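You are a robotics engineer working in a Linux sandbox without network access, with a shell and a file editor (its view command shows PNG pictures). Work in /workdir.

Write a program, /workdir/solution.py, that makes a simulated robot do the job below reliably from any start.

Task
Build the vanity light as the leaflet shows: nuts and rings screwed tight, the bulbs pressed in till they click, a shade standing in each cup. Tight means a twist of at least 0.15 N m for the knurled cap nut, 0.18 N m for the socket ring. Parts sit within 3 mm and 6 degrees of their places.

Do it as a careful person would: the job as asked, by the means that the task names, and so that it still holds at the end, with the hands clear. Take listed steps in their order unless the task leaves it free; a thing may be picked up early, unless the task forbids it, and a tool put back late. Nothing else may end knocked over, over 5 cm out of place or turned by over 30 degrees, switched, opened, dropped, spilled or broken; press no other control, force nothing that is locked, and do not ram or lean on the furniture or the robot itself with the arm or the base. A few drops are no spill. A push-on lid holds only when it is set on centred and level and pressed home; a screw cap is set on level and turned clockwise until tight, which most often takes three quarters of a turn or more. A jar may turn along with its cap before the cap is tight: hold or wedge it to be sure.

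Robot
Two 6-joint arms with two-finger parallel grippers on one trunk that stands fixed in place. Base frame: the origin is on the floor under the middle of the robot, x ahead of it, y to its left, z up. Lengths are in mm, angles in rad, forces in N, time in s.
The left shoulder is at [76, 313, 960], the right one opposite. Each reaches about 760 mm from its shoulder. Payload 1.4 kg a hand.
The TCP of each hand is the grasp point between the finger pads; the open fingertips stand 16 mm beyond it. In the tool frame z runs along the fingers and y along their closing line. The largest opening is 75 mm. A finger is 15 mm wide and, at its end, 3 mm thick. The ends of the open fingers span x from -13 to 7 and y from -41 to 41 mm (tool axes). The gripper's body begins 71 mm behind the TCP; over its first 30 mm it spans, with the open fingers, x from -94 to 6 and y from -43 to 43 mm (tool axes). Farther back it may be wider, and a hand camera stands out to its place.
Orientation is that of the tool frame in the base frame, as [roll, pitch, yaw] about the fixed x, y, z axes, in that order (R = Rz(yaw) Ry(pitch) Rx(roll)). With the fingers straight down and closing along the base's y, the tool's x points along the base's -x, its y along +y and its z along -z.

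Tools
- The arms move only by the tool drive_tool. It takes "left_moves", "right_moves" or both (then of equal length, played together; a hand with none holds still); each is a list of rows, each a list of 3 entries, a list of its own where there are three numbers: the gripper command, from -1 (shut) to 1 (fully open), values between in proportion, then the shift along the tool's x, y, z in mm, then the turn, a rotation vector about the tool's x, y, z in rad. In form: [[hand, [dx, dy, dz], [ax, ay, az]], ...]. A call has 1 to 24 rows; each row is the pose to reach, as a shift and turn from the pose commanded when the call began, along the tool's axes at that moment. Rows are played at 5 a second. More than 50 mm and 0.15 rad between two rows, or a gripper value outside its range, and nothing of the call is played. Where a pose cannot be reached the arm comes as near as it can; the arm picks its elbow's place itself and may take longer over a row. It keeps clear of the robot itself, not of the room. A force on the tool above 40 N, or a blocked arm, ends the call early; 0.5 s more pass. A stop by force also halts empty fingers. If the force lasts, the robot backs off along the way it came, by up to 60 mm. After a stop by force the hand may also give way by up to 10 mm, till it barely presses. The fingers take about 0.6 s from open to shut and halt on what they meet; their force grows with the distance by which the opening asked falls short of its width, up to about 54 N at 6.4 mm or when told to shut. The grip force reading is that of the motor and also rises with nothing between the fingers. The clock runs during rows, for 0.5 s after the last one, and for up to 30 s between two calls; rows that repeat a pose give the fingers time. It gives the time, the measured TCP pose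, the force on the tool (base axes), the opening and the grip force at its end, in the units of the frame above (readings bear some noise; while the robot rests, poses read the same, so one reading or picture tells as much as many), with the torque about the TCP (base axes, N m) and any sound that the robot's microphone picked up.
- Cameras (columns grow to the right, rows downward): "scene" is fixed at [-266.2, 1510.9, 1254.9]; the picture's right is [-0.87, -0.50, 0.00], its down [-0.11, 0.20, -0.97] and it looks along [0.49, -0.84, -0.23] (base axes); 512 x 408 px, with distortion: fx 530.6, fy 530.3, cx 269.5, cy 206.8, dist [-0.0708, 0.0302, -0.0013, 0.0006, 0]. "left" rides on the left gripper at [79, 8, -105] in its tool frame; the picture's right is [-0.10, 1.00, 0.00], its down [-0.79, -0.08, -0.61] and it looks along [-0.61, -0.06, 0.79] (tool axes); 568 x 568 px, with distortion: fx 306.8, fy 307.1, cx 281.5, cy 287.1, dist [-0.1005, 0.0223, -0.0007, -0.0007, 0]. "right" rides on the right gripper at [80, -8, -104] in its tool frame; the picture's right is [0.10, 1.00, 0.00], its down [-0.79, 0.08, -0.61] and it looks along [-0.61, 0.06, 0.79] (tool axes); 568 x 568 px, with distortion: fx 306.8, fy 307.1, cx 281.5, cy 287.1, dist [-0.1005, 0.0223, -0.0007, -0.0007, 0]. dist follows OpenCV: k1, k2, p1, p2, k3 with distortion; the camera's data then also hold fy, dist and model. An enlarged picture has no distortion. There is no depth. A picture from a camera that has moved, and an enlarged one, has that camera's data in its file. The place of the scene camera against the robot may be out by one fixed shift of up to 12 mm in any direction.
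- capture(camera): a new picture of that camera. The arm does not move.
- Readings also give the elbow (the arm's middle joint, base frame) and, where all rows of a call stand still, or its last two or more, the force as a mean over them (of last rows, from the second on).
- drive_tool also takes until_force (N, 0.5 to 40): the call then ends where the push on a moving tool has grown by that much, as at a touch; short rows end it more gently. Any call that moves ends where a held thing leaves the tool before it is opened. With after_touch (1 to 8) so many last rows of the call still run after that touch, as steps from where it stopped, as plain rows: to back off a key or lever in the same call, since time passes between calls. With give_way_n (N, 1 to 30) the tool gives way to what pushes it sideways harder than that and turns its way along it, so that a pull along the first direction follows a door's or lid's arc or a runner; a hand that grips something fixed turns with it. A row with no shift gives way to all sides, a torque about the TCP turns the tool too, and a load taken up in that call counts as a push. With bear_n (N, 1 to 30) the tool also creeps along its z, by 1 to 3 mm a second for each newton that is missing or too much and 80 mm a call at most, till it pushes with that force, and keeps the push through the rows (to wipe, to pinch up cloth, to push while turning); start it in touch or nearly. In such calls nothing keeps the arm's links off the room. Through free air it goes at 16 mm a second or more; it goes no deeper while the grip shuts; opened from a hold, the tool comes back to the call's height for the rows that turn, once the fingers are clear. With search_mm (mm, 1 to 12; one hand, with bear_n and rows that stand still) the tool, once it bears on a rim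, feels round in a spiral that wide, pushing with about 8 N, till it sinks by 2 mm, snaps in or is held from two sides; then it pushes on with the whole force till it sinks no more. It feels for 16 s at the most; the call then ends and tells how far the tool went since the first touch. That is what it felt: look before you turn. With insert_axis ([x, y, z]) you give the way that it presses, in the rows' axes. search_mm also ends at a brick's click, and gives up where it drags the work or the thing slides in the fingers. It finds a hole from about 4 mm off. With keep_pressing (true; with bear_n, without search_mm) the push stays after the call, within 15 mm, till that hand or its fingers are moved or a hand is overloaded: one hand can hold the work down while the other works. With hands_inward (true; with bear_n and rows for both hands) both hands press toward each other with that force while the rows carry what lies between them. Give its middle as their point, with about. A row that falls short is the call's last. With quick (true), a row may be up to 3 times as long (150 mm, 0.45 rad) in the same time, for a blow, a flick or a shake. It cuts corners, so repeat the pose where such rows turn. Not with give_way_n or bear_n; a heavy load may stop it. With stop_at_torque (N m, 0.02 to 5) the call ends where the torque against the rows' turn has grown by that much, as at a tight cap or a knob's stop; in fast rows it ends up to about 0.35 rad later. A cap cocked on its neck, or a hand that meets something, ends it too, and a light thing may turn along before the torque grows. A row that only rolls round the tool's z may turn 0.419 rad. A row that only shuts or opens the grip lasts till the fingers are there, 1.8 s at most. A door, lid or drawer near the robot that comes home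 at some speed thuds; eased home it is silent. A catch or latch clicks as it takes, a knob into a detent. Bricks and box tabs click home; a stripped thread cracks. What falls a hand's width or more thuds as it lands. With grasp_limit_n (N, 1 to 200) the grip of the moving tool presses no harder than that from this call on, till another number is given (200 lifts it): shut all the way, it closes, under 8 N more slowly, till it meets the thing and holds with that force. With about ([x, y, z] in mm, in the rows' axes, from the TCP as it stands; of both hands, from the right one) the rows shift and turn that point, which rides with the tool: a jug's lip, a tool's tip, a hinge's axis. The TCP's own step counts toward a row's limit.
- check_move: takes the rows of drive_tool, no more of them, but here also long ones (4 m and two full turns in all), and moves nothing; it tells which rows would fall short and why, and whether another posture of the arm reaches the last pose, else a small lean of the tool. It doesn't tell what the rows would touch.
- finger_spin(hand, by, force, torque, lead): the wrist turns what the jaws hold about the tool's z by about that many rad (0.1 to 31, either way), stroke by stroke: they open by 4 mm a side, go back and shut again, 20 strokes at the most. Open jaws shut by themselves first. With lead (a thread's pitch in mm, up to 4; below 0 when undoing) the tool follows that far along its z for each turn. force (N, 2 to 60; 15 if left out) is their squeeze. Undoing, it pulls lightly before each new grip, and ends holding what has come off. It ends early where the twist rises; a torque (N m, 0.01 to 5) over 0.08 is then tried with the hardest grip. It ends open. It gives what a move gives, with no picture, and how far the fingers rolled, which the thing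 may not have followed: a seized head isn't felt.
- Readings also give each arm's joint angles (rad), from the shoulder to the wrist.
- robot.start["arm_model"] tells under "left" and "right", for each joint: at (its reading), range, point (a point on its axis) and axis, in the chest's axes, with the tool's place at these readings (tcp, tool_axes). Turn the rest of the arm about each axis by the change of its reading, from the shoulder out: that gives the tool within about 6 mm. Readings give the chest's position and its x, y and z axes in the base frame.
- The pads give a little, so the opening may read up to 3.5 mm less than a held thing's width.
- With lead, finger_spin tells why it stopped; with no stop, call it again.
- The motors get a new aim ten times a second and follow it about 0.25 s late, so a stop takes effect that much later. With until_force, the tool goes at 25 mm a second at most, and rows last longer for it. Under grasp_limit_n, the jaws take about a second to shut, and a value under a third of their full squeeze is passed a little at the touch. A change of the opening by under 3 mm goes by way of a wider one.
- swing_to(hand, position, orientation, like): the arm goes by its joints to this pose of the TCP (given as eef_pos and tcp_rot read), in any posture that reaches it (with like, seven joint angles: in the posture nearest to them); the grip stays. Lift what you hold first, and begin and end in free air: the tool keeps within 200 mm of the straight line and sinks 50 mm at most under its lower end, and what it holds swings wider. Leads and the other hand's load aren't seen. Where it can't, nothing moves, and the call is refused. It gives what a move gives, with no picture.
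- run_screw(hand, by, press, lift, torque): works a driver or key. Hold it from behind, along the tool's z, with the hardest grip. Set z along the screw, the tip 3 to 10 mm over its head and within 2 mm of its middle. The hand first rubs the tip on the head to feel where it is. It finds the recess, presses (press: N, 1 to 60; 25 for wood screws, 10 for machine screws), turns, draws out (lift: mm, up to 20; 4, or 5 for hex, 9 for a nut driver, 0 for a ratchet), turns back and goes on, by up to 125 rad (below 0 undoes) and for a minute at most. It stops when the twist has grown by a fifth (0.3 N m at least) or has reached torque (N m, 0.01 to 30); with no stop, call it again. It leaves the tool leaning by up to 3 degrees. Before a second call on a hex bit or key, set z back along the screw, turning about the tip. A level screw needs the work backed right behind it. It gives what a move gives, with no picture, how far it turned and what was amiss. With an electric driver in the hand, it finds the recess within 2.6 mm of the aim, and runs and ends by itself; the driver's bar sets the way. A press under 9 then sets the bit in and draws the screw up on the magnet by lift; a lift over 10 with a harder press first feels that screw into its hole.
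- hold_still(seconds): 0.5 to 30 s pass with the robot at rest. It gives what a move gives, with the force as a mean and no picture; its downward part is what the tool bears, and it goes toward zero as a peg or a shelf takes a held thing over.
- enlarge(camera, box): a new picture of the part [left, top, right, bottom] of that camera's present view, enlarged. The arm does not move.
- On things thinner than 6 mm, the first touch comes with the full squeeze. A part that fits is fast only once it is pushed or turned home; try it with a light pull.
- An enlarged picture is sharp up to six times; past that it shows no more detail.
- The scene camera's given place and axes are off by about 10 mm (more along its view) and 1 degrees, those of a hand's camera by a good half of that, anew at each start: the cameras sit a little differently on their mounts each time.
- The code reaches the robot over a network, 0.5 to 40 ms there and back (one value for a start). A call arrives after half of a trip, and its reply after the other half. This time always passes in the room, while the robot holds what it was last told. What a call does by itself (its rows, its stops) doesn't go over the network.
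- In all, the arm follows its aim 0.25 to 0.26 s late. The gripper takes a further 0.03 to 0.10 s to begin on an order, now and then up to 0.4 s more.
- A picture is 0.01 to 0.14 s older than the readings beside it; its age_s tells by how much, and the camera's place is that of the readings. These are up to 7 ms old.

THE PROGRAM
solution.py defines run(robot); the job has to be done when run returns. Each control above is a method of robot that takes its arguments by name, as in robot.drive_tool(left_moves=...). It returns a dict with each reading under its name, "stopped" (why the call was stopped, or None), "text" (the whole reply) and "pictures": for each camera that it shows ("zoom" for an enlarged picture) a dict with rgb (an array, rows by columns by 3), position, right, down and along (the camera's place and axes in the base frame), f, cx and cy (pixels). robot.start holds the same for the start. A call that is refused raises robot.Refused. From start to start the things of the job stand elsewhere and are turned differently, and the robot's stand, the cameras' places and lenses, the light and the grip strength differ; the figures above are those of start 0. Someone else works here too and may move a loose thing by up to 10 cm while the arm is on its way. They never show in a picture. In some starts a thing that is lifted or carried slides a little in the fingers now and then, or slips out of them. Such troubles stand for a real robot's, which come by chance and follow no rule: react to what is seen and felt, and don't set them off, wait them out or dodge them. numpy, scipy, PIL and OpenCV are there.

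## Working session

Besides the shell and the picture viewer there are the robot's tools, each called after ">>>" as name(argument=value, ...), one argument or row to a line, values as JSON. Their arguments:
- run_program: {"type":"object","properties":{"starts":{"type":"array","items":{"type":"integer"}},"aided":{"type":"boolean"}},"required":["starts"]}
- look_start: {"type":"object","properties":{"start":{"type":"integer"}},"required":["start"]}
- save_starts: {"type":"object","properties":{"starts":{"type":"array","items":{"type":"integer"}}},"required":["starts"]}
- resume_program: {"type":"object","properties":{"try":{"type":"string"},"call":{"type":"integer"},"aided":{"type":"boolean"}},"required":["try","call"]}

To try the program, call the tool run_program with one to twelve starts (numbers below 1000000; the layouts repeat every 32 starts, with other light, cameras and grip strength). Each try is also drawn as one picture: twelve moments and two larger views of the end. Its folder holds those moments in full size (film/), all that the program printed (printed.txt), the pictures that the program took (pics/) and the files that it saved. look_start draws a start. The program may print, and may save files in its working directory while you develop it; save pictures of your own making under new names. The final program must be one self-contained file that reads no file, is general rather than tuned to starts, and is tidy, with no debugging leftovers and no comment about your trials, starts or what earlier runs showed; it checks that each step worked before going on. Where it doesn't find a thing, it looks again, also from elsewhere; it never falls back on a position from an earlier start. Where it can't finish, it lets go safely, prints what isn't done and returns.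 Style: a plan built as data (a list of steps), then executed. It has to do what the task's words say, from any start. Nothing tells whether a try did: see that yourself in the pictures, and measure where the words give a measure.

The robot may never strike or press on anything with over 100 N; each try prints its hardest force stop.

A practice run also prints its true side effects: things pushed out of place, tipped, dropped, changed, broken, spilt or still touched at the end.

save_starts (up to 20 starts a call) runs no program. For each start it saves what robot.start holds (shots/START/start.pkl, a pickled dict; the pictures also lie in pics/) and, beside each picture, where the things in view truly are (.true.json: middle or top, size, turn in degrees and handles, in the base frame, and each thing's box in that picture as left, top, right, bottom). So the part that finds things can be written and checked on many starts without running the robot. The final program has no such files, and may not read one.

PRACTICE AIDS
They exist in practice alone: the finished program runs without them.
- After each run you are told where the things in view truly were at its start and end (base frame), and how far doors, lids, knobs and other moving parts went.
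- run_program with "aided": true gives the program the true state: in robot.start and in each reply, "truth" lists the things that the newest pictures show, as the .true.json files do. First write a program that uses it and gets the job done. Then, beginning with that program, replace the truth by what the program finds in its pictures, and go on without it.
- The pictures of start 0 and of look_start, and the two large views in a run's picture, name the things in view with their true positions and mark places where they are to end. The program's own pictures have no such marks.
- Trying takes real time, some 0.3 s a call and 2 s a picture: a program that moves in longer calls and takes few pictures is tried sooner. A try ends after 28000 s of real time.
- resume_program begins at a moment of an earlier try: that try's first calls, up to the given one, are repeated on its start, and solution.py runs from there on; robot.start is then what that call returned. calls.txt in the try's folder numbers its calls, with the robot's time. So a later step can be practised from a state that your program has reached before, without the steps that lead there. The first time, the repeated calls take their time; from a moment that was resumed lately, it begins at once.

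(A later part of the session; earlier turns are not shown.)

```bash
cd /workdir/dev; cat src/i_skills.py
```

```text
# --------------------------------------------------------------------------
# The worker: looking round, fetching parts and fitting them
# --------------------------------------------------------------------------

# Places to look at, ahead of and beside the base's middle, with the heading, slant and distance of the look.
LOOKS = np.array([(-60, 0, -0.5, 0.7, 450), (-40, 30, -1.3, 0.5, 380), (-50, 60, 0.1, 0.45, 330),
                  (-20, -20, -0.8, 0.85, 300), (-170, 40, 0.45, 0.25, 330), (-150, 230, 0, 0.25, 340),
                  (70, 260, 0, 0.65, 370), (-70, 260, -1.3, 0.5, 360), (-10, 200, -0.7, 0.45, 330)])
CLOSE_LOOKS = [(-1.2, 0.6), (0.8, 0.6), (-0.2, 0.6), (-0.3, 0.15), (-1.7, 0.4)]
LOOK_SPREAD = np.array([40, 40, 0.35, 0.12, 30])
# The fixtures: where to expect each from the base's middle, its turn, and how far off that may be.
FIXTURES = [('table', (-280, 0, 0), 0, on_table(8, 0.01)),
            ('left leaflet', (55, 195, 0), 0, np.array([12, 12, 0.1, 0.002, 0.04, 0.005])),
            ('right leaflet', (55, -195, 0), 0, np.array([12, 12, 0.1, 0.002, 0.04, 0.005])),
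            ('rack', (-90, 0, 0), -np.pi / 2, on_table(10, 0.03))]
GRIP_PLAY = np.array([1.0, 0.1, 1.0, 0.005, 0.03, 0.005])  # how a part can move between the pads
TIGHT_TWIST = 0.32  # N m, about twice what the leaflet asks for
BACK_SWING, MOST_TURNS = 10.0, 15
SLOT_PLAY = 0.22  # rad that a bulb can turn to either side in its socket, with the give of the pads
# Tries at a mouth: how many times as short of it to begin, how far aside, with which turn and with which push.
TRIES = [(1, 0, 0, 3.2), (1.3, 0, 0.06, 4), (1.2, 1, -0.06, 4), (1.2, -1, 0.12, 4.8),
         (1.5, 0, -0.12, 4.8), (1, 0, 0, 5.5)]


class Worker:
    def __init__(self, robot, needed):
        """`needed` lists the kind and the place of each part of the lamp."""
        self.scene = Scene(robot)
        self.planner = Planner(self.scene)
        ahead = pose((560, -40, TABLE_HEIGHT), about(UP, -np.pi / 2))
        self.scene.base = self.scene.add('base', ahead, on_table(55, 0.03))
        self.needed, self.mounted, self.fixtures = needed, {}, []
        self.troubles = (Trouble, robot.Refused, np.linalg.LinAlgError)

    def beside_base(self, place, yaw=0.0):
        return self.scene.base.pose() @ pose(rotation=about(UP, np.pi / 2)) @ pose(place, about(UP, yaw))

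    def offset(self, part, place):
        """Where a part is from a pose on the base."""
        return (inverse(self.scene.base.pose() @ place) @ part.pose())[:3, 3]

    def report(self, *what):
        pass

    # Getting about

    def park(self, arm):
        parked = arm.solve(pose((300, 450 * arm.sign, 1020), tool_axes(0, 0.2)))
        if np.abs(arm.joints - parked).max() > 0.1:
            path = self.planner.way(arm, parked)
            if path is None:
                raise Trouble(f'the {arm.side} arm has no clear way out')
            arm.go(path)

    def travel(self, arm, joints):
        self.park(arm.partner)
        path = self.planner.way(arm, joints)
        if path is None:
            raise Trouble(f'the {arm.side} arm has no clear way')
        arm.go(path)

    # Looking

    def look_at(self, arm, target, heading, slant, distance):
        """A picture of a place, which also calibrates the arm on the base; None if that fails."""
        joints = self.planner.viewpoint(arm, target, heading * arm.sign, slant, distance, TABLE_HEIGHT + 160)
        if joints is None or self.planner.way(arm, joints) is None:
            return None
        arm.grip = FULL_OPENING
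        self.travel(arm, joints)
        view = arm.picture()
        self.scene.see_fingers(view)
        tries, enough = (2, GOOD_FIT) if arm.calibrated else (30, SURE_FIT)
        fits = self.scene.observe(view, [self.scene.base], 10000, tries, enough)
        arm.calibrated |= fits.get(self.scene.base, 0) > enough
        return view if arm.calibrated else None

    def look_round(self, arm, looks):
        """Pictures of places near the base, one after the other."""
        self.park(arm.partner)
        for ahead, aside, *look in looks:
            if view := self.look_at(arm, self.beside_base((ahead, aside * arm.sign, 0))[:3, 3], *look):
                yield view

    def look_closely(self, kind, where):
        """A survey of enlarged pictures of the place where a part may be."""
        survey, (middle, radius) = Survey(self.scene, 0.8), BOUNDS[kind]
        middle = carry(where, middle)
        for arm in sorted(self.scene.arms, key=lambda arm: -arm.sign * middle[1]):
            self.park(arm.partner)
            for heading, slant in CLOSE_LOOKS:
                if self.look_at(arm, middle, heading, slant, 280):
                    survey.keep(arm.close_up(middle, 70 + 2 * radius))
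                    if len(survey.views_of_part(kind, where, 3)) == 3:
                        return survey
        return survey

    def find_base(self, looks):
        for arm in self.scene.arms:
            if any(self.look_round(arm, looks)):
                self.fixtures = [self.scene.add(kind, self.beside_base(place, yaw), on_table(1), self.scene.base)
                                 for kind, place, yaw, _ in FIXTURES]
                self.scene.table = self.fixtures[0]
                return
        raise Trouble('the base is not in sight')

    def take_stock(self, kind=None):
        """Brings the scene up to date; while a part (of this kind) is missing, looks again from other places."""
        for stray in (0, 1, 1.5):
            looks = LOOKS + stray * LOOK_SPREAD * self.scene.random.normal(size=LOOKS.shape)
            if not self.fixtures:
                self.find_base(looks)
            survey = Survey(self.scene)
            for arm in self.scene.arms:
                for view in self.look_round(arm, looks):
                    survey.keep(view)
            if not any(kind in (None, missing) for missing in self.find_parts(survey)):
                return

    def find_parts(self, survey):
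        """Keeps the parts that are still where they were and seeks the others; returns the kinds not found."""
        for part in self.scene.loose():
            where, spread = part.pose(), resting_spread(part.kind, part.pose(), 2)
            if not (is_upright(where) and survey.refit(part, where, spread, GOOD_FIT)):
                close = self.look_closely(part.kind, where) if self.scene.may_rest(part) else None
                if not (close and close.refit(part, where, np.maximum(spread, TUMBLED / 2), CLOSE_FIT)):
                    self.scene.things.remove(part)
        known = Counter(thing.kind for thing in self.scene.things)
        missing = list((Counter(kind for kind, _ in self.needed) - known).elements())
        self.fit_fixtures(survey)
        if 'bar' in missing:
            survey.accept(survey.find_bar(), missing, BAR_FIT)
        survey.find_upright(missing)
        self.fit_fixtures(survey)
        for kind in sorted(set(missing) & set(FOOT_RADIUS)):
            finds = []
            for suspect in survey.suspects(kind):
                finds += self.look_closely(kind, suspect.where).find_near(suspect)
                survey.accept(finds, missing)
                if kind not in missing:
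                    break
            survey.accept(finds, missing, CLOSE_FIT)
        self.report('missing', missing)
        return missing

    def fit_fixtures(self, survey):
        for thing, (_, place, yaw, spread) in zip(self.fixtures, FIXTURES):
            survey.refit(thing, self.beside_base(place, yaw), spread, FAIR_FIT)

    def sight_lamp(self, arm):
        """Calibrates an arm on the lamp in its present posture."""
        view, landmarks = arm.picture(), self.scene.landmarks()
        for cup in landmarks[:-1]:
            cup.loosen(on_table(0.3) * [1, 1, 0, 0, 0, 0])
        if max(self.scene.observe(view, landmarks, tries=3, enough=FAIR_FIT).values(), default=1) < FAIR_FIT:
            arm.doubt()
            self.scene.observe(view, landmarks, 10000, 12)

    def check_around(self, arm, point):
        """Makes sure that the loose parts near a point still stand where they stood."""
        fits = self.scene.observe(arm.picture(), [self.scene.base] + self.scene.loose(), tries=3)
        for part, quality in fits.items():
            if part is not self.scene.base and quality < GOOD_FIT and length(part.middle() - point) < 200:
                self.measure(arm, part, [part], resting_spread(part.kind, part.pose(), 1.5), 0.25)

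    def measure(self, arm, part, things, spread, enough=GOOD_FIT, axes=None):
        """Fits a part and other things in a close view, more widely if the first try fails; a hidden part passes."""
        view = arm.picture() if part.kind == 'bar' else arm.close_up(part.middle(), max(100, 2.6 * part.radius))
        for widening, tries in ((1, 1), (3, 8)):
            part.loosen(widening * np.asarray(spread), axes)
            fits = self.scene.observe(view, things, tries=tries)
            if fits.get(part, 0) > enough or (part not in fits and tries == 1):
                return view
            things = [part]
        raise Trouble(f'the {part.kind} is not where it should be')

    def inspect(self, arm, play, spin_too=False):
        """Measures the carried part against the base."""
        things = [*self.scene.landmarks(), arm.held]
        view = self.measure(arm, arm.held, things, GRIP_PLAY * play, FAIR_FIT, arm.pose() @ pose(PINCH))
        if spin_too and arm.held.kind == 'bulb':
            self.scene.find_spin(view, arm.held)

    # Taking and leaving

    def settle(self, arm, tool):
        """Takes the pinch the last few millimetres down, without touching what is below."""
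        wanted = tool @ pose(PINCH)
        for _ in range(3):
            lowered = arm.trimmed(pose(PINCH), wanted, [9, 9, 0.1, 9, 9, 9], SHOULDER)
            miss = difference(wanted, arm.pose(lowered) @ pose(PINCH))[:3]
            if abs(miss @ tool[:3, 1]) < 2 and abs(miss @ np.cross(tool[:3, 1], UP)) < 1.5:
                break
            arm.steady(arm.trimmed(pose(PINCH), wanted, [0.3, 0.3, 0.1, 0.01, 0.01, 0.02], SHOULDER + SMOOTH_JOINTS))
        arm.sink((arm.pose() @ pose(PINCH) - wanted)[2, 3])

    def pick(self, arm, part, grasp):
        """Takes a part; returns False instead if a closer look shows it turned otherwise than the grasp assumes."""
        assumed = part.pose()
        hover = arm.solve(raised(assumed @ grasp, HOVER))
        arm.grip = opening_for(part.kind, grasp)
        if np.abs(arm.joints - hover).max() > 0.1:
            self.travel(arm, self.planner.drawn_back(arm, hover, TABLE_HEIGHT + 150, 0)[0])
            self.check_around(arm, part.middle())
        self.travel(arm, hover)
        enough = GOOD_FIT if is_upright(assumed) else FAIR_FIT
        view = self.measure(arm, part, [part], resting_spread(part.kind, assumed, 1), enough)
        if part.kind == 'bulb' and not part.examined:
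            self.scene.find_spin(view, part)
            part.examined = True
            if length(difference(part.pose(), assumed)[3:]) > 0.15:
                return False
        arm.glide(arm.before_sinking(part.pose() @ grasp, 6))
        self.measure(arm, part, [part], resting_spread(part.kind, part.pose(), 0.5), FAIR_FIT)
        self.settle(arm, part.pose() @ grasp)
        self.report('grasp', difference(part.pose() @ grasp @ pose(PINCH), arm.pose() @ pose(PINCH)))
        arm.set_grip(0, HANDLING[part.kind].squeeze)
        if abs(arm.opening - width_of(part.kind, grasp) + 1) > 4:
            raise Trouble(f'the fingers missed the {part.kind}')
        part.came_from = part.pose()
        self.take_over(arm, part)
        lifted = raised(arm.pose(), HOVER)
        arm.glide(lifted, 14)
        if (lifted - arm.pose())[2, 3] > 0.6 * HOVER:
            self.let_go(arm, part.came_from, HOVER)
            raise Trouble(f'the {part.kind} does not come up')
        return True

    @staticmethod
    def take_over(arm, part):
        """Notes that a part now rides on the hand, centred between the pads."""
        pinch = arm.pose() @ pose(PINCH)
        gripped = carry(inverse(part.pose()), pinch[:3, 3]) * ([1, 0, 1] if part.kind == 'bar' else UP)
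        off_centre = carry(inverse(pinch) @ part.pose(), gripped)[1]
        part.put(shifted(part.pose(), -off_centre * pinch[:3, 1]), [1, 0.3, 1, 0.02, 0.04, 0.03], arm, pinch)
        arm.held = part

    def let_go(self, arm, where, rise):
        """Opens the hand from a part that comes to rest at this pose, and draws it up."""
        part, arm.held = arm.held, None
        opening = opening_for(part.kind, inverse(part.anchor))
        part.put(where, on_table(1, 0.02), self.scene.base)
        part.examined = False
        arm.release(opening)
        arm.glide(raised(arm.pose(), rise), 14)

    def set_down(self, arm, placing=None):
        """Leaves the carried part on a free spot, if possible on one from which it can go to its place."""
        part = arm.held
        options = [(20 * DETOUR, part.came_from)]
        placing = 0 * GRASPS[part.kind][0][..., 0, 0] if placing is None else placing
        for spot, _, onward in self.planner.stopovers(part, part.came_from, placing):
            cost, spin = self.planner.best_spin(arm, spot)
            options.append((cost + onward, spot @ spin))
        edge = self.scene.table.pose()[0, 3]
        spot = min(options, key=lambda option: option[0] + 3 * np.exp((edge - option[1][0, 3]) / 50))[1]
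        self.travel(arm, arm.solve(shifted(spot, 25 * UP) @ inverse(part.anchor)))
        others = [other for other in self.scene.loose() if other is not part]
        self.scene.observe(arm.picture(), [self.scene.base] + others)
        with suppress(Trouble):  # a part that has turned in the fingers is set down all the same
            self.inspect(arm, 2)
        arm.glide(arm.before_sinking(spot @ inverse(part.anchor), 6))
        self.settle(arm, shifted(spot, -UP) @ inverse(part.anchor))
        self.let_go(arm, shifted(spot, (part.pose() - spot)[:3, 3] * [1, 1, 0]), HOVER)

    def move_aside(self, part):
        """Takes a part to a free spot, in an unusual way if no usual grasp suits; says if it could."""
        placing = self.planner.placing(part.kind, dict(self.needed)[part.kind])
        for _ in range(2):
            best = self.planner.detour(part, placing)
            if best.cost > 3 * DETOUR:
                best = min(best, self.planner.last_resort(part), key=lambda option: option.cost)
            cost, arm, grasp = best
            self.report('detour', cost, grasp[2, 1], part)
            if np.isfinite(cost) and self.pick(arm, part, grasp):
                self.inspect(arm, 2, True)
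                self.set_down(arm, placing)
                return True
        return False

    def get_at(self, part):
        """Brings a hemmed-in part into the open, or else takes one of its neighbours away."""
        gaps = {other: length(other.middle() - part.middle()) - other.radius for other in self.scene.loose()}
        nearest = sorted(gaps, key=lambda other: (other is not part, gaps[other]))
        if not any(self.move_aside(other) for other in nearest if gaps[other] < 70):
            raise Trouble(f'the {part.kind} cannot be reached')

    def make_room(self, *_):
        """Moves aside each part that the growing lamp would hem in."""
        for part in self.planner.hemmed_in([key for key in self.needed if key not in self.mounted]):
            self.move_aside(part)

    def bring(self, arm, x):
        """Carries the part in a hand to above its place; returns its turn there, or None if the grasp does not suit."""
        part = arm.held
        for _ in range(3):
            cost, spin = self.planner.best_spin(arm, *self.planner.placement(part.kind, x))
            if cost + 1.5 * flatness(part.kind, inverse(part.anchor)) >= DETOUR:
                break
            clear = held_at(part.kind, x, FITS[part.kind].clear) @ spin
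            self.travel(arm, arm.solve(self.over(arm, clear, 18)))
            self.sight_lamp(arm)
            self.inspect(arm, 2, True)
            if abs(difference(self.scene.base.pose() @ clear, part.pose())[5]) < 0.25:
                return spin
        return None

    def fetch(self, kind, x):
        """Brings a part over its place, held so that it can go on; returns the arm and the part's turn there."""
        places = [x] + [other for key, other in self.needed
                        if key == kind and other != x and (kind, other) not in self.mounted]
        for _ in range(8):
            part, (cost, arm, grasp) = self.planner.choose(kind, places)
            self.report('choice', arm.side, cost, np.degrees(np.arctan2(-grasp[2, 0], -grasp[2, 2])), grasp[:3, 3])
            if not np.isfinite(cost):
                self.get_at(part)
            elif self.pick(arm, part, grasp):
                self.inspect(arm, 2, True)
                if (spin := self.bring(arm, x)) is not None:
                    return arm, spin
                self.set_down(arm, self.planner.placing(kind, x))
        raise Trouble(f'no grasp suits the {kind}')

    # Fitting

    def over(self, arm, place, height):
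        """The tool pose that holds the carried part this high over a pose on the base."""
        return shifted(self.scene.base.pose() @ place, height * UP) @ inverse(arm.held.anchor)

    def aimed(self, arm, place):
        """Joints near the present ones that put the carried part at a pose on the base."""
        turns = {'bar': [0.004, 0.02, 0.001], 'bulb': [0.02, 0.02, 0.01]}.get(arm.held.kind, [0.02, 0.02, 0.05])
        return arm.trimmed(arm.held.anchor, self.scene.base.pose() @ place, [0.1] * 3 + turns, SHOULDER + SMOOTH_JOINTS)

    def upright(self, arm, place):
        """Joints that hold the carried part upright at the level of a pose on the base, over where it now is."""
        return arm.solve(self.over(arm, place @ pose(self.offset(arm.held, place) * [1, 1, 0]), 0))

    def enter(self, arm, mouth):
        """Slants the carried part so that its low edge drops in, drags it till it catches, and rights it."""
        part, fit = arm.held, FITS[arm.held.kind]
        facing = (inverse(self.scene.base.pose()) @ arm.pose() @ arm.camera.anchor)[:3, 2] * [1, 1, 0]
        facing = unit({'bar': LEFT, 'bulb': np.sign(facing)}.get(part.kind, facing))
        way = self.scene.base.pose()[:3, :3] @ facing * np.sign(fit.short)
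        for short, aside, yaw, push in TRIES:
            start = mouth[:3, 3] - short * fit.short * facing + aside * np.cross(facing, UP)
            axes = about(np.cross(facing, UP), fit.slant) @ about(UP, yaw * (part.kind == 'bulb')) @ mouth[:3, :3]
            arm.glide(arm.before_sinking(self.over(arm, pose(start, axes), 0), 8), 8)
            self.inspect(arm, 0.7)
            arm.drag(self.aimed(arm, pose(start - UP, axes)), way, short * abs(fit.short) + fit.beyond, push)
            self.report('dragged', short, difference(part.pose(), self.scene.base.pose() @ mouth), arm.reply[arm.side + '_contact_force'])
            if length(self.offset(part, mouth)[:2]) < 8:
                depth = np.clip(self.offset(part, mouth)[2], -9, -5)
                turned = shifted(mouth, depth * UP) @ pose(rotation=about(UP, yaw * (part.kind == 'bulb')))
                arm.wriggle(self.upright(arm, turned), push / 2)
                self.report('righted', difference(part.pose(), self.scene.base.pose() @ mouth))
                self.inspect(arm, [0.7, 0.7, 0.7, 0.7, 1.5, 0.7])
                self.report('entered', difference(part.pose(), self.scene.base.pose() @ mouth), arm.camera.pose()[:3, 2])
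                offset = self.offset(part, mouth)
                if fit.rest - fit.mouth - 4 < offset[2] < -2.7 and length(offset[:2]) < fit.astray:
                    return
            arm.glide(shifted(arm.pose(), (9 - min(self.offset(part, mouth)[2], 0)) * UP), 6)
        raise Trouble(f'the {part.kind} did not go on')

    def lower(self, arm, place):
        """Works the carried part down as far as the fingers can follow; let go there, it slides home."""
        heights = np.arange(0, 25, 2.0)
        joints = arm.solve(np.array([self.over(arm, place, height) for height in heights]))
        openings = (arm.opening, opening_for(arm.held.kind))
        gaps = np.minimum(*(self.scene.clearance(arm, joints, opening) for opening in openings))
        lowest, before = max(heights[gaps < 2] + 2, default=0), np.inf
        for _ in range(12):
            height = self.offset(arm.held, place)[2]
            stuck = height > before - 4
            self.report('lowered', lowest, self.offset(arm.held, place))
            if height < lowest + (9 if stuck else 3.5):
                return
            if stuck:
                arm.glide(self.over(arm, place, height + 6), 6)
                self.inspect(arm, 2)
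            arm.wriggle(arm.solve(self.over(arm, place, max(height - 15, lowest - 1))))
            before = height
        raise Trouble(f'the {arm.held.kind} is stuck on its way down')

    def press_home(self, arm, place):
        """Pushes the carried part in, ever harder and leaning it either way, till it clicks."""
        forward = unit(np.cross((inverse(self.scene.base.pose()) @ arm.pose())[:3, 1], UP))
        for force, shift in ((4, 0), (6, 0), (7, 2.5), (7, -2.5), (8, 5), (8, -5)):
            if arm.held.clicked:
                return
            arm.wriggle(arm.solve(self.over(arm, shifted(place, shift * forward), 0)), force)
            self.report('home', force, self.offset(arm.held, place), arm.reply[arm.side + '_contact_force'])
        if not arm.held.clicked:
            raise Trouble(f'the {arm.held.kind} did not click')

    def straighten(self, arm):
        """Turns a seated bulb, lightly held, against one side of its slot and then back to the middle."""
        axis = pose(arm.held.pose()[:3, 3])
        angles = SLOT_PLAY * np.add.outer([1, 0, -1, -1, -1, -0.5, 0], [0, 1, -1])
        tools = axis @ pose(rotation=about(UP, angles)) @ inverse(axis) @ arm.pose()
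        costs = self.planner.costs(arm, tools, arm.opening)
        self.report('turns', costs)
        if np.isfinite(costs).any():
            with suppress(Slip):
                arm.set_grip(0, 9)
                arm.follow(arm.solve(tools[:, costs.argmin()]))

    def in_place(self, part, x, lowest, highest):
        """Whether a part stands upright at its place, with its foot between two heights; a bulb must have clicked."""
        where = inverse(self.scene.base.pose()) @ part.pose()
        play = 5 if part.kind == 'bulb' else 2.5
        self.report('seat', where[:3, 3] - [x, 0, lowest], part)
        return (length(where[:2, 3] - [x, 0]) < 6 and lowest - play < where[2, 3] < highest + play
                and where[2, 2] > 0.99 and (part.clicked or part.kind != 'bulb'))

    def check_seat(self, arm, part, x, lowest, highest):
        """Looks at a part on the lamp, and counts it as mounted only if it is in place."""
        expected, joints, grip = part.pose(), arm.joints, arm.grip
        spread = np.array([0.5, 0.5, 1.5 + (highest - lowest) / 3, 0.01, 0.01, 0.005])
        part.fitted = False
        self.mounted.pop((part.kind, x), None)
        self.sight_lamp(arm)
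        with suppress(Trouble):
            self.measure(arm, part, [*self.scene.landmarks(), part], spread, FAIR_FIT)
            if self.in_place(part, x, lowest, highest):
                return self.note_mounted(part, x, lowest, highest)
        found = self.look_closely(part.kind, expected).refit(part, expected, spread, SURVEY_FIT)
        if not (found and self.in_place(part, x, lowest, highest)):
            raise Trouble(f'the {part.kind} does not sit in its place')
        self.note_mounted(part, x, lowest, highest)
        arm.grip = grip
        self.travel(arm, joints)

    def note_mounted(self, part, x, lowest, highest):
        """Takes a part to stand upright at its place, within the play that it has there."""
        along, across, height = self.offset(part, pose((x, 0, 0)))
        foot = np.clip([x + along, across, height], [x - 0.8, -0.8, lowest], [x + 0.8, 0.8, highest])
        spread = [0.6, 0.6, 0.2 + (highest - lowest) / 4, 0.003, 0.003, 0.003]
        part.put(self.scene.base.pose() @ pose(foot), spread, self.scene.base)
        part.fitted, self.mounted[part.kind, x] = True, part

    def put_on(self, kind, x):
        fit = FITS[kind]
        for part in self.scene.loose():
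            if part.kind == kind and self.in_place(part, x, fit.seat, fit.rest):
                return self.note_mounted(part, x, fit.seat, fit.rest)
        for part in self.scene.loose():
            offset = self.offset(part, pose((x, 0, PAN_TOP)))
            if offset[2] > 0 and length(offset[:2]) < 30 + part.radius:
                self.move_aside(part)
        arm, spin = self.fetch(kind, x)
        part = arm.held
        mouth, rest = held_at(kind, x, fit.mouth) @ spin, held_at(kind, x, fit.rest) @ spin
        if fit.clear > fit.mouth:
            arm.glide(self.over(arm, mouth, 22))
        part.clicked = False
        self.enter(arm, mouth)
        if kind == 'bulb':
            self.press_home(arm, rest)
            self.straighten(arm)
        else:
            self.lower(arm, rest)
        self.let_go(arm, self.scene.base.pose() @ pose((x, 0, fit.rest)) @ spin, fit.clear + 12 - fit.rest)
        self.check_seat(arm, part, x, fit.rest, fit.rest)

    def screw_tight(self, kind, x):
        if (kind, x) not in self.mounted:
            self.put_on(kind, x)
        part, fit, screwing = self.mounted[kind, x], FITS[kind], SCREWING[kind]
        arm, tools = self.planner.stroke(kind, x)
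        arm.grip = screwing.apart
        self.travel(arm, arm.solve(raised(self.scene.base.pose() @ tools[0], HOVER)))
        self.check_seat(arm, part, x, fit.seat, fit.rest + 1.5)
        tools = self.scene.base.pose() @ tools
        arm.glide(raised(tools[0], BACK_SWING))
        arm.follow(spaced(arm.solve(raised(tools, BACK_SWING)), 44))
        idle, lift, stroke = arm.twist(), 0.0, STROKE_STEP * (len(tools) - 1)
        self.report('stroke', arm.side, stroke, idle, arm.pose()[2, :3])
        for _ in np.arange(0, MOST_TURNS * 2 * np.pi, stroke):
            lift = np.clip(lift + 0.7 * self.swing_back(arm, tools, lift, screwing.apart), -6, 6)
            twist = arm.turn_shut(arm.solve(tools), screwing.shut) - idle
            self.report('turned', _ + stroke, twist, arm.opening, arm.reply[arm.side + '_finger_force'], lift, ((arm.pose() - tools[-1]) @ pose(PINCH))[:3, 3])
            if twist > 0.13:
                self.swing_back(arm, tools, lift, screwing.apart)
                if self.tighten(arm, arm.solve(tools), idle):
                    break
        else:
            raise Trouble(f'the {kind} turns without getting tight')
        arm.release(screwing.apart)
        self.swing_back(arm, tools, BACK_SWING, screwing.apart)
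        arm.glide(raised(arm.pose(), HOVER - BACK_SWING), 14)
        part.put(self.scene.base.pose() @ pose((x, 0, fit.seat)), [0.3, 0.3, 1, 0, 0, 0], self.scene.base)
        self.check_seat(arm, part, x, fit.seat, fit.seat)

    def swing_back(self, arm, tools, lift, opening):
        """Takes the open hand in an arc back to the start of a stroke; returns how much too low it ends."""
        arc = arm.solve(raised(tools, BACK_SWING))
        way_back = spaced([arm.joints, *arc[:np.argmin(length(arc - arm.joints)) + 1][::-1]], 46)
        descent = np.linspace(arc[0], arm.solve(raised(tools[0], lift)), 4)
        arm.release(opening, [*way_back, *descent[1:], descent[-1]])
        self.report('back', ((arm.pose() - tools[0]) @ pose(PINCH))[:3, 3])
        if ((arm.pose() - tools[0]) @ pose(PINCH))[2, 3] > max(lift, 0) + 8:  # a finger stands on the part
            arm.glide(raised(tools[0], 2 * BACK_SWING))
            arm.glide(raised(tools[0], lift), 6)
        return ((tools[0] - arm.pose()) @ pose(PINCH))[2, 3]

    def tighten(self, arm, path, idle):
        """One stroke in small steps with the hardest grip; says if the twist got high enough."""
        try:
            arm.set_grip(0, 200)
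            for joints in spaced(path, 10):
                arm.follow([joints])
                self.report('tighten', arm.twist() - idle)
                if arm.twist() - idle > TIGHT_TWIST:
                    return True
        except Slip:
            pass
        return False
```

```bash
cd /workdir/dev; cat src/e_arm.py src/j_plan.py
```

```text
# --------------------------------------------------------------------------
# One arm: where it truly is, and how to move it in spite of its friction
# --------------------------------------------------------------------------

OFFSET_SPREAD = np.array([0.015, 0.015, 0.015, 0.045, 0.045, 0.045])
SAG = np.array([1, 1, 0.7, 8.5, 12, 4]) / 1000  # rad per N m, beyond what the motors read
SAG_SPREAD = np.array([0.5, 0.5, 0.8, 3, 5, 7]) / 1000
WOBBLE_SPREAD = np.array([0.0011, 0.0013, 0.0016, 0.002, 0.002, 0.002])  # play and reading noise
FRICTION_LAG = np.array([4.5, 24, 16, 15, 11, 11]) / 1000  # how far a moving joint trails its aim
RESTING_LAG = np.array([0, -3, -3, 0, 0, 0]) / 1000
STIFFNESS = np.array([80, 80, 80, 10, 10, 10])  # N m per rad
SHOULDER = np.array([0, 1, 0, 0, 0, 0]) * 0.1
SMOOTH_JOINTS = np.array([1, 0, 0, 1, 1, 1]) * 0.1  # the shoulder and the elbow stick and then jump
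FOLDING = np.array([0, -0.5, 1, -0.5, 0, 0])  # draws the hand straight in
WEIGHTS = {'bar': 1.8, 'shade': 0.8}
ROW_SHIFT, ROW_TURN, ROW_CREEP, ROWS_PER_CALL = 48.0, 0.145, 0.011, 24


def spaced(waypoints, pace):
    """Joints along a path, one set a row, at most `pace` mm apart and slower at both ends."""
    waypoints = np.array(waypoints)
    fine = np.vstack([waypoints[:1]] + [np.linspace(a, b, 9)[1:] for a, b in zip(waypoints, waypoints[1:])])
    travel = np.r_[0, np.cumsum(row_sizes(fine) + 1e-9)]
    rows = int(travel[-1] / pace) + 2
    speed = np.minimum(1, np.minimum(np.arange(rows) + 1, rows - np.arange(rows)) / 2)
    marks = np.cumsum(speed) / speed.sum() * travel[-1]
    return np.array([np.interp(marks, travel, column) for column in fine.T]).T


def row_sizes(path):
    """The tool's steps along a path of joints; a turn counts like the shift that takes as long."""
    tools = chain(path)[0]
    steps = inverse(tools[:-1]) @ tools[1:]
    turns = Rotation.from_matrix(steps[:, :3, :3]).magnitude()
    return np.maximum(length(steps[:, :3, 3]), turns * ROW_SHIFT / ROW_TURN)


class Arm:
    """`joints` are as read and `aim` as commanded; `pose` is the tool's believed true pose."""

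    def __init__(self, robot, side, belief):
        self.robot, self.side, self.belief = robot, side, belief
        self.sign = 1 if side == 'left' else -1
        self.given_mount = pose((60, 300 * self.sign, 960))
        self.mount = Frame(belief, self.given_mount, (12, 7, 7, 0.01, 0.014, 0.003))
        self.block = belief.enrol(self, 18)
        self.errors = np.outer([0, 1, 0], SAG)  # offset, sag and wobble of each joint
        belief.renew(self.block, np.diag(np.r_[OFFSET_SPREAD, SAG_SPREAD, WOBBLE_SPREAD] ** 2))
        self.joints, self.opening = self.read_joints(robot.start), robot.start[side + '_grip_width']
        self.aim, self.grip = self.joints, FULL_OPENING
        self.held, self.partner, self.calibrated = None, None, False
        self.refused = np.zeros((0, 6))  # postures beyond which the robot would not go
        self.mishaps = np.zeros((0, 6))  # postures in which the present step went wrong
        picture = robot.start['pictures'][side]
        axes = Rotation.from_matrix(np.c_[picture['right'], picture['down'], picture['along']]).as_matrix()
        lens = self.pose() @ inverse(self.given_pose(self.joints)) @ pose(picture['position'], axes)
        self.wide = View(picture, self)
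        self.camera = Frame(belief, lens, (4, 4, 10, 0.006, 0.006, 0.006), self, lens)

    # Where the arm is

    def given_pose(self, joints):
        return self.given_mount @ chain(joints)[0]

    def stretch(self):
        """The motors make up for the wrist's offset by reaching out this share of a link, less so near full reach."""
        return 0.9 * self.errors[0, 3]

    def least_bend(self):
        return max(0.16, 2 * abs(self.stretch()) ** 0.5)

    def hidden_bend(self, joints):
        """How much straighter the elbow is than it reads; this can only change slowly."""
        bend = joints[..., 2] - STRAIGHT_ELBOW
        return (bend - np.sqrt(np.maximum(bend ** 2 - 4 * self.stretch(), 0))) / 2

    def limits(self):
        return JOINT_LOW + np.eye(6)[2] * self.least_bend(), JOINT_HIGH

    def true_joints(self, joints):
        offset, sag, wobble = self.errors
        bend = np.maximum(joints[..., 2:3] - STRAIGHT_ELBOW, 0.9 * self.least_bend())
        return joints + offset + sag * gravity_torques(joints) + wobble + FOLDING * 2 * self.stretch() ** 2 / bend ** 3

    def pose(self, joints=None):
        return self.mount.pose() @ chain(self.true_joints(self.joints if joints is None else joints))[0]

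    def solve(self, tool, least_bend=0.0):
        """The joint readings at which the tool truly has this pose."""
        joints = true = joints_for(inverse(self.mount.pose()) @ tool, least_bend)
        for _ in range(3):
            joints = joints + true - self.true_joints(joints)
        return joints

    def bulk(self, joints):
        """Centres and radii of a few large balls that hold the whole arm."""
        tool, points, _ = chain(self.true_joints(joints))
        centres = np.concatenate([LINK_BALLS[:, :6] @ points, carry(tool, BULKY_HAND[:, :3])], -2)
        return carry(self.mount.pose(), centres), np.r_[LINK_BALLS[:, 6], BULKY_HAND[:, 3]]

    def balls(self, joints, opening, load=None):
        """Centres and radii of many small balls that fill the arm and its load."""
        tool, points, _ = chain(self.true_joints(joints))
        load = np.zeros((0, 3)) if load is None else load
        hand = np.vstack([HAND_BALLS[:, :3] + np.outer(HAND_BALLS[:, 4], LEFT) * opening / 2, load])
        centres = np.concatenate([LINK_BALLS[:, :6] @ points, carry(tool, hand)], -2)
        radii = np.r_[LINK_BALLS[:, 6], HAND_BALLS[:, 3] + SPARE_ROOM, np.zeros(len(load))]
        return carry(self.mount.pose(), centres), radii

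    def twists(self, joints):
        return adjoint(self.mount.pose()) @ joint_twists(self.true_joints(joints))

    def trimmed(self, riding, wanted, tolerances, leeway):
        """Joints that bring a frame riding on the tool near a pose; each joint moves only by about its leeway."""
        joints = self.joints
        for _ in range(3):
            at = self.pose(joints) @ riding
            slopes = adjoint(pose(-at[:3, 3])) @ self.twists(joints) / np.c_[tolerances]
            gone = slopes @ (joints - self.joints) + difference(wanted, at) / tolerances
            slopes = slopes * leeway
            joints = self.joints + leeway * np.linalg.solve(slopes.T @ slopes + np.eye(6), slopes.T @ gone)
        return joints

    def sensitivity(self):
        result, twists = self.mount.sensitivity(), self.twists(self.joints)
        result[:, self.block] += np.hstack([twists, twists * gravity_torques(self.joints), twists])
        return result

    def absorb(self, step):
        self.errors += step.reshape(3, 6)

    def read_joints(self, reply):
        """The joints that fit both the angle readings and the pose reading."""
        angles = np.array(reply[self.side + '_joint angles'])[[0, 1, 3, 4, 5, 6]]
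        joints = (angles - np.array([0, 0, 1, 1, 1, 0]) * np.pi / 2) * [-self.sign, 1, 1, 1, self.sign, self.sign]
        axes = Rotation.from_euler('xyz', reply[self.side + '_tcp_rot']).as_matrix()
        tool, scale = chain(joints)[0], np.repeat([0.003, 1], 3)
        miss = twist_of(inverse(self.given_mount @ tool) @ pose(reply[self.side + '_eef_pos'], axes)) * scale
        slopes = scale[:, None] * (adjoint(inverse(tool)) @ joint_twists(joints))
        return joints + np.linalg.solve(slopes.T @ slopes + np.eye(6), slopes.T @ miss)

    def assume(self, joints, opening):
        """Takes the arm to be at these joints; the farther it went, the more its wobble changed."""
        moved = length(joints - self.joints)
        keep = np.exp(-moved / 0.3 - min(40 * moved, 0.16))
        self.belief.renew(slice(self.block.stop - 6, self.block.stop), np.diag(WOBBLE_SPREAD ** 2), keep)
        self.errors[2] *= keep
        self.joints, self.opening = joints, opening

    def doubt(self):
        """Allows for the arm being farther from where it is believed than is usual."""
        wobble = slice(self.block.stop - 6, self.block.stop)
        self.belief.covariance[wobble, wobble] += np.diag(4 * WOBBLE_SPREAD) ** 2

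    def note(self, reply):
        self.assume(self.read_joints(reply), reply[self.side + '_grip_width'])
        self.reply = reply

    # How it moves

    def rows(self, aims, grips):
        """The rows of drive_tool that lead from the present aim through these."""
        steps = [twist_of(step) for step in inverse(chain(self.aim)[0]) @ chain(aims)[0]]
        return [[2 * grip / FULL_OPENING - 1, step[:3].tolist(), step[3:].tolist()] for grip, step in zip(grips, steps)]

    def too_far(self, aims):
        """For each step from one of these aims to the next, whether it needs more than one row."""
        return (row_sizes(aims) > ROW_SHIFT) | (np.abs(np.diff(self.hidden_bend(aims))) > ROW_CREEP)

    def drive(self, aims, grips=None, **options):
        """Commands these joints and openings, a row each; by default the grip stays."""
        rows = np.c_[np.vstack([self.aim, aims]), np.r_[self.grip, [self.grip] * len(aims) if grips is None else grips]]
        rows[:, 2] = np.maximum(rows[:, 2], STRAIGHT_ELBOW + self.least_bend() - 0.11)
        while (long := np.flatnonzero(self.too_far(rows[:, :6]))).size:
            rows = np.insert(rows, long + 1, (rows[long] + rows[long + 1]) / 2, 0)
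        for some in np.array_split(rows[1:], (len(rows) - 2) // ROWS_PER_CALL + 1):
            reply = self.robot.drive_tool(**{self.side + '_moves': self.rows(some[:, :6], some[:, 6])}, **options)
            self.note(reply)
            self.partner.note(reply)
            self.aim, self.grip = some[-1, :6], some[-1, 6]
            if self.held:
                self.held.clicked |= any(sound in reply['text'] for sound in ('snap', 'click'))
                self.held.clicked &= 'heard: pop' not in reply['text']
            if 'out of reach' in reply['text']:
                self.refused = np.vstack([self.refused, self.joints])
            if reply['stopped'] or 'out of reach' in reply['text']:
                self.catch_up()
                self.partner.catch_up()
                if 'left the tool' in reply['text']:
                    raise Slip(f'the {self.side} hand lost its hold')
                raise Trouble(f'the {self.side} arm was stopped: {reply["stopped"] or "out of reach"}')

    def catch_up(self):
        """Commands the arm to just where it is, as a stop leaves the commanded pose unknown."""
        self.aim = self.joints
        names = ('eef_pos', 'tcp_rot', 'joint angles')
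        position, orientation, angles = (list(self.reply[f'{self.side}_{name}']) for name in names)
        with suppress(self.robot.Refused):
            self.note(self.robot.swing_to(hand=self.side, position=position, orientation=orientation, like=angles))

    def lead(self, joints, force):
        """How far the aim has to lie beyond these joints to bear the load and press with a force."""
        if not self.held:
            return RESTING_LAG
        slopes = self.slopes(self.held.anchor[:3, 3], joints)
        return RESTING_LAG + (force + WEIGHTS.get(self.held.kind, 0.2) * UP) @ slopes / 1000 / STIFFNESS

    def aims(self, path, force=0.0):
        """The aims that make the readings follow these joints: each moving joint is led by its friction lag."""
        at, way, aims = self.joints, np.zeros(6), []
        for joints in path:
            moving = np.abs(joints - at) > 0.0005
            way, at = np.where(moving, np.sign(joints - at), way), np.where(moving, joints, at)
            aims.append(joints + way * FRICTION_LAG + self.lead(joints, force))
        return aims

    def follow(self, path, force=0.0, rest=1):
        aims = self.aims(path, force)
        self.drive(aims + aims[-1:] * rest)

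    def go(self, waypoints, pace=36.0, **options):
        self.follow(spaced([self.joints] + list(waypoints), pace), **options)

    def glide(self, tool, pace=10.0, rest=2, **options):
        """Goes straight to a tool pose."""
        start = self.pose()
        step = twist_of(inverse(start) @ tool)
        self.go(self.solve(start @ twisted(np.outer(np.linspace(0, 1, 5)[1:], step))), pace, rest=rest, **options)

    def steady(self, joints):
        """Shakes the smooth joints free of their friction, ever less, so that they come to rest as asked."""
        joints = np.where(SMOOTH_JOINTS, joints, self.joints)
        fading = np.r_[np.linspace(2.0, 0.7, 14) * np.resize([1, 1, -1, -1], 14), 0]
        shake = np.outer(fading, FRICTION_LAG * (SMOOTH_JOINTS > 0))
        self.drive(joints + self.lead(joints, 0) + shake)

    def slopes(self, point, joints):
        """How a point that rides on the tool moves with each joint."""
        return (adjoint(pose(-carry(self.pose(joints), point))) @ self.twists(joints))[:3]

    def shoulder_turn(self, depth, joints=None):
        """The change of the joints by which the shoulder alone lowers the tool."""
        return -depth / self.slopes(PINCH, self.joints if joints is None else joints)[2, 1] * (SHOULDER > 0)

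    def before_sinking(self, tool, depth):
        joints = self.solve(tool)
        return self.pose(joints - self.shoulder_turn(depth, joints))

    def sink(self, depth):
        """Lowers the tool by the shoulder alone, and pushes on if friction holds it back."""
        goal = self.joints + self.shoulder_turn(depth)
        self.follow(np.linspace(self.joints, goal, 4)[1:])
        for _ in range(4):
            missing = ((self.pose() - self.pose(goal)) @ pose(PINCH))[2, 3]
            if missing < 1.5:
                return
            self.drive([self.aim + self.shoulder_turn(min(missing, 4))] * 2)

    def drag(self, start, way, distance, push):
        """Sets the carried part down at a posture and slides it along a level way, pushing lightly and shaking."""
        slopes = self.slopes(self.held.anchor[:3, 3], start)
        self.steady(start)
        landed = start + self.lead(start, 0) + FRICTION_LAG * (SHOULDER > 0)
        pushing = start + self.lead(start, -push * UP) + FRICTION_LAG * (SHOULDER > 0)
        onward = np.linalg.pinv(slopes * [1, 1, 0, 1, 0, 0]) @ way
        sway = FRICTION_LAG * [1.6, 0, 0, 0, 1.6 * np.sign(slopes[:, 0] @ slopes[:, 4]), 1.3]
        shake = np.outer(np.resize([1, 1, -1, -1], 17), sway)
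        sliding = pushing + np.outer(np.linspace(0, distance, 17), onward) + shake
        self.drive(np.vstack([np.linspace(self.aim, landed, 5)[1:], np.linspace(landed, pushing, 4)[1:], sliding]))

    def wriggle(self, joints, force=0.0):
        """Goes to a posture and pushes down, while the wrist shakes the carried part free of friction and ledges."""
        share = np.minimum(np.arange(1, 13) / 8, 1)
        lag = np.sign((joints - self.joints).round(3)) * FRICTION_LAG * (SMOOTH_JOINTS == 0)
        lag[1] = FRICTION_LAG[1] if force else lag[1]
        lead = self.lead(joints, -force * UP) + lag
        shake = np.outer([1.6, 1.6, -1.6, -1.6] * 2 + [1.2, -1.2, 0, 0], FRICTION_LAG * (SMOOTH_JOINTS > 0))
        leads = lead + np.outer(np.maximum(1 - 2 * share, 0), self.aim - self.joints - lead)
        self.drive(self.joints + np.outer(share, joints - self.joints) + leads + shake)

    def twist(self):
        """The torque that resists a clockwise turn, seen from above, with the joints' friction in it."""
        return self.reply[self.side + '_wrist_torque'][2]

    def turn_shut(self, path, opening):
        """Shuts the fingers and follows a path; returns the twist at its end, endless if they slipped."""
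        aims = [self.aim] + self.aims(spaced(path, 46))
        try:
            self.drive(aims + aims[-1:], [opening] * (len(aims) + 1), grasp_limit_n=200)
        except Slip:
            return np.inf
        return self.twist()

    def release(self, opening, path=()):
        """Stops pushing, opens the fingers and then follows a path."""
        for _ in range(3):
            aims = self.aims([self.joints, self.joints, *path])
            try:
                return self.drive(aims, [self.grip] + [min(opening, FULL_OPENING)] * (len(aims) - 1))
            except Slip:
                self.grip = min(opening, FULL_OPENING)

    def set_grip(self, opening, force=None):
        self.grip = float(np.clip(opening, 0, FULL_OPENING))
        self.drive([self.aim], **({'grasp_limit_n': force} if force else {}))

    # What it sees

    def picture(self):
        return View(self.robot.capture(camera=self.side)['pictures'][self.side], self)

    def close_up(self, point, span):
        """An enlarged picture of `span` mm around a point."""
        seen, wide = carry(inverse(self.camera.pose()), point), self.wide
        half = np.clip(wide.focal[0] * span / 2 / length(seen), wide.size[0] / 12, wide.size[0] / 2 - 1)
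        middle = np.clip(wide.project(seen), half, wide.size - half)
        box = np.r_[middle - half, middle + half].round().tolist()
        return View(self.robot.enlarge(camera=self.side, box=box)['pictures']['zoom'], self)

    # Getting out of trouble

    def rise(self, arm):
        height = TABLE_HEIGHT + 150 + (arm.held.radius if arm.held else 0)
        if arm.pose()[2, 3] < height:
            heights = np.linspace(arm.pose()[2, 3], height, 6)
            arm.go([self.planner.drawn_back(arm, arm.joints, z, 0)[0] for z in heights], 14)

    def lifts(self, arm):
        """Whether the part in a hand is still there and comes up with it."""
        width = BAR_THICKNESS if arm.held.kind == 'bar' else width_of(arm.held.kind, inverse(arm.held.anchor))
        with suppress(Trouble):
            if arm.opening > width - 5:
                self.rise(arm)
                return True
        return False

    def withdraw(self, arm):
        """Frees a hand and parks it; what it holds is set down on the table, or left where it sticks."""
        if arm.held and not self.lifts(arm):
            part, arm.held = arm.held, None
            part.put(part.pose(), on_table(1), self.scene.base)
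        if arm.held:
            self.set_down(arm)
        elif arm.grip < arm.opening - 1:
            arm.release(arm.opening + 12)
        self.rise(arm)
        self.park(arm)

    def stand_clear(self, arm):
        """Frees a hand for good; a part that cannot be taken away is left where it is."""
        for _ in range(3):
            try:
                return self.withdraw(arm)
            except self.troubles as trouble:
                print(f'stand clear: {trouble}')
        arm.release(FULL_OPENING)

    def carry_out(self, step):
        """Does one step; after trouble it frees the hands, looks round and tries again, if possible in another way."""
        for arm in self.scene.arms:
            arm.mishaps = arm.mishaps[:0]
        for attempt in range(ATTEMPTS):
            try:
                if attempt:
                    for arm in sorted(self.scene.arms, key=lambda arm: abs(arm.pose()[1, 3])):
                        self.withdraw(arm)
                if attempt or not self.fixtures:
                    self.take_stock(step.kind)
                step.action(self, step.kind, step.place)
                return True
            except self.troubles as trouble:
                print(f'{describe(step)}: {trouble}')
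                for arm in self.scene.arms:
                    arm.mishaps = np.vstack([arm.mishaps, arm.joints])
        return False


# --------------------------------------------------------------------------
# The job, in the leaflet's order. A place is measured along the base from its middle.
# --------------------------------------------------------------------------

Step = namedtuple('Step', 'action kind place')

LAMPS = (0.0, -110.0, 110.0)
ATTEMPTS = 5
PLAN = [
    Step(Worker.make_room, None, None),
    Step(Worker.put_on, 'bar', 0.0),
    *(Step(action, 'nut', x) for x in STUDS for action in (Worker.put_on, Worker.screw_tight)),
    *(Step(Worker.put_on, 'sleeve', x) for x in LAMPS),
    *(Step(Worker.put_on, 'cup', x) for x in LAMPS),
    *(Step(action, 'ring', x) for x in LAMPS for action in (Worker.put_on, Worker.screw_tight)),
    *(Step(Worker.put_on, 'bulb', x) for x in LAMPS),
    *(Step(Worker.put_on, 'shade', x) for x in LAMPS),
]


def describe(step):
    return step.action.__name__.replace('_', ' ') + (f' the {step.kind} at {step.place:+.0f} mm' if step.kind else '')


def run(robot):
    worker = Worker(robot, list(dict.fromkeys((step.kind, step.place) for step in PLAN if step.kind)))
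    steps = list(PLAN)
    while steps and worker.carry_out(steps[0]):
        steps.pop(0)
    for arm in worker.scene.arms:
        worker.stand_clear(arm)
    print('Not done: ' + '; '.join(map(describe, steps)) if steps else 'The lamp is built.')
```

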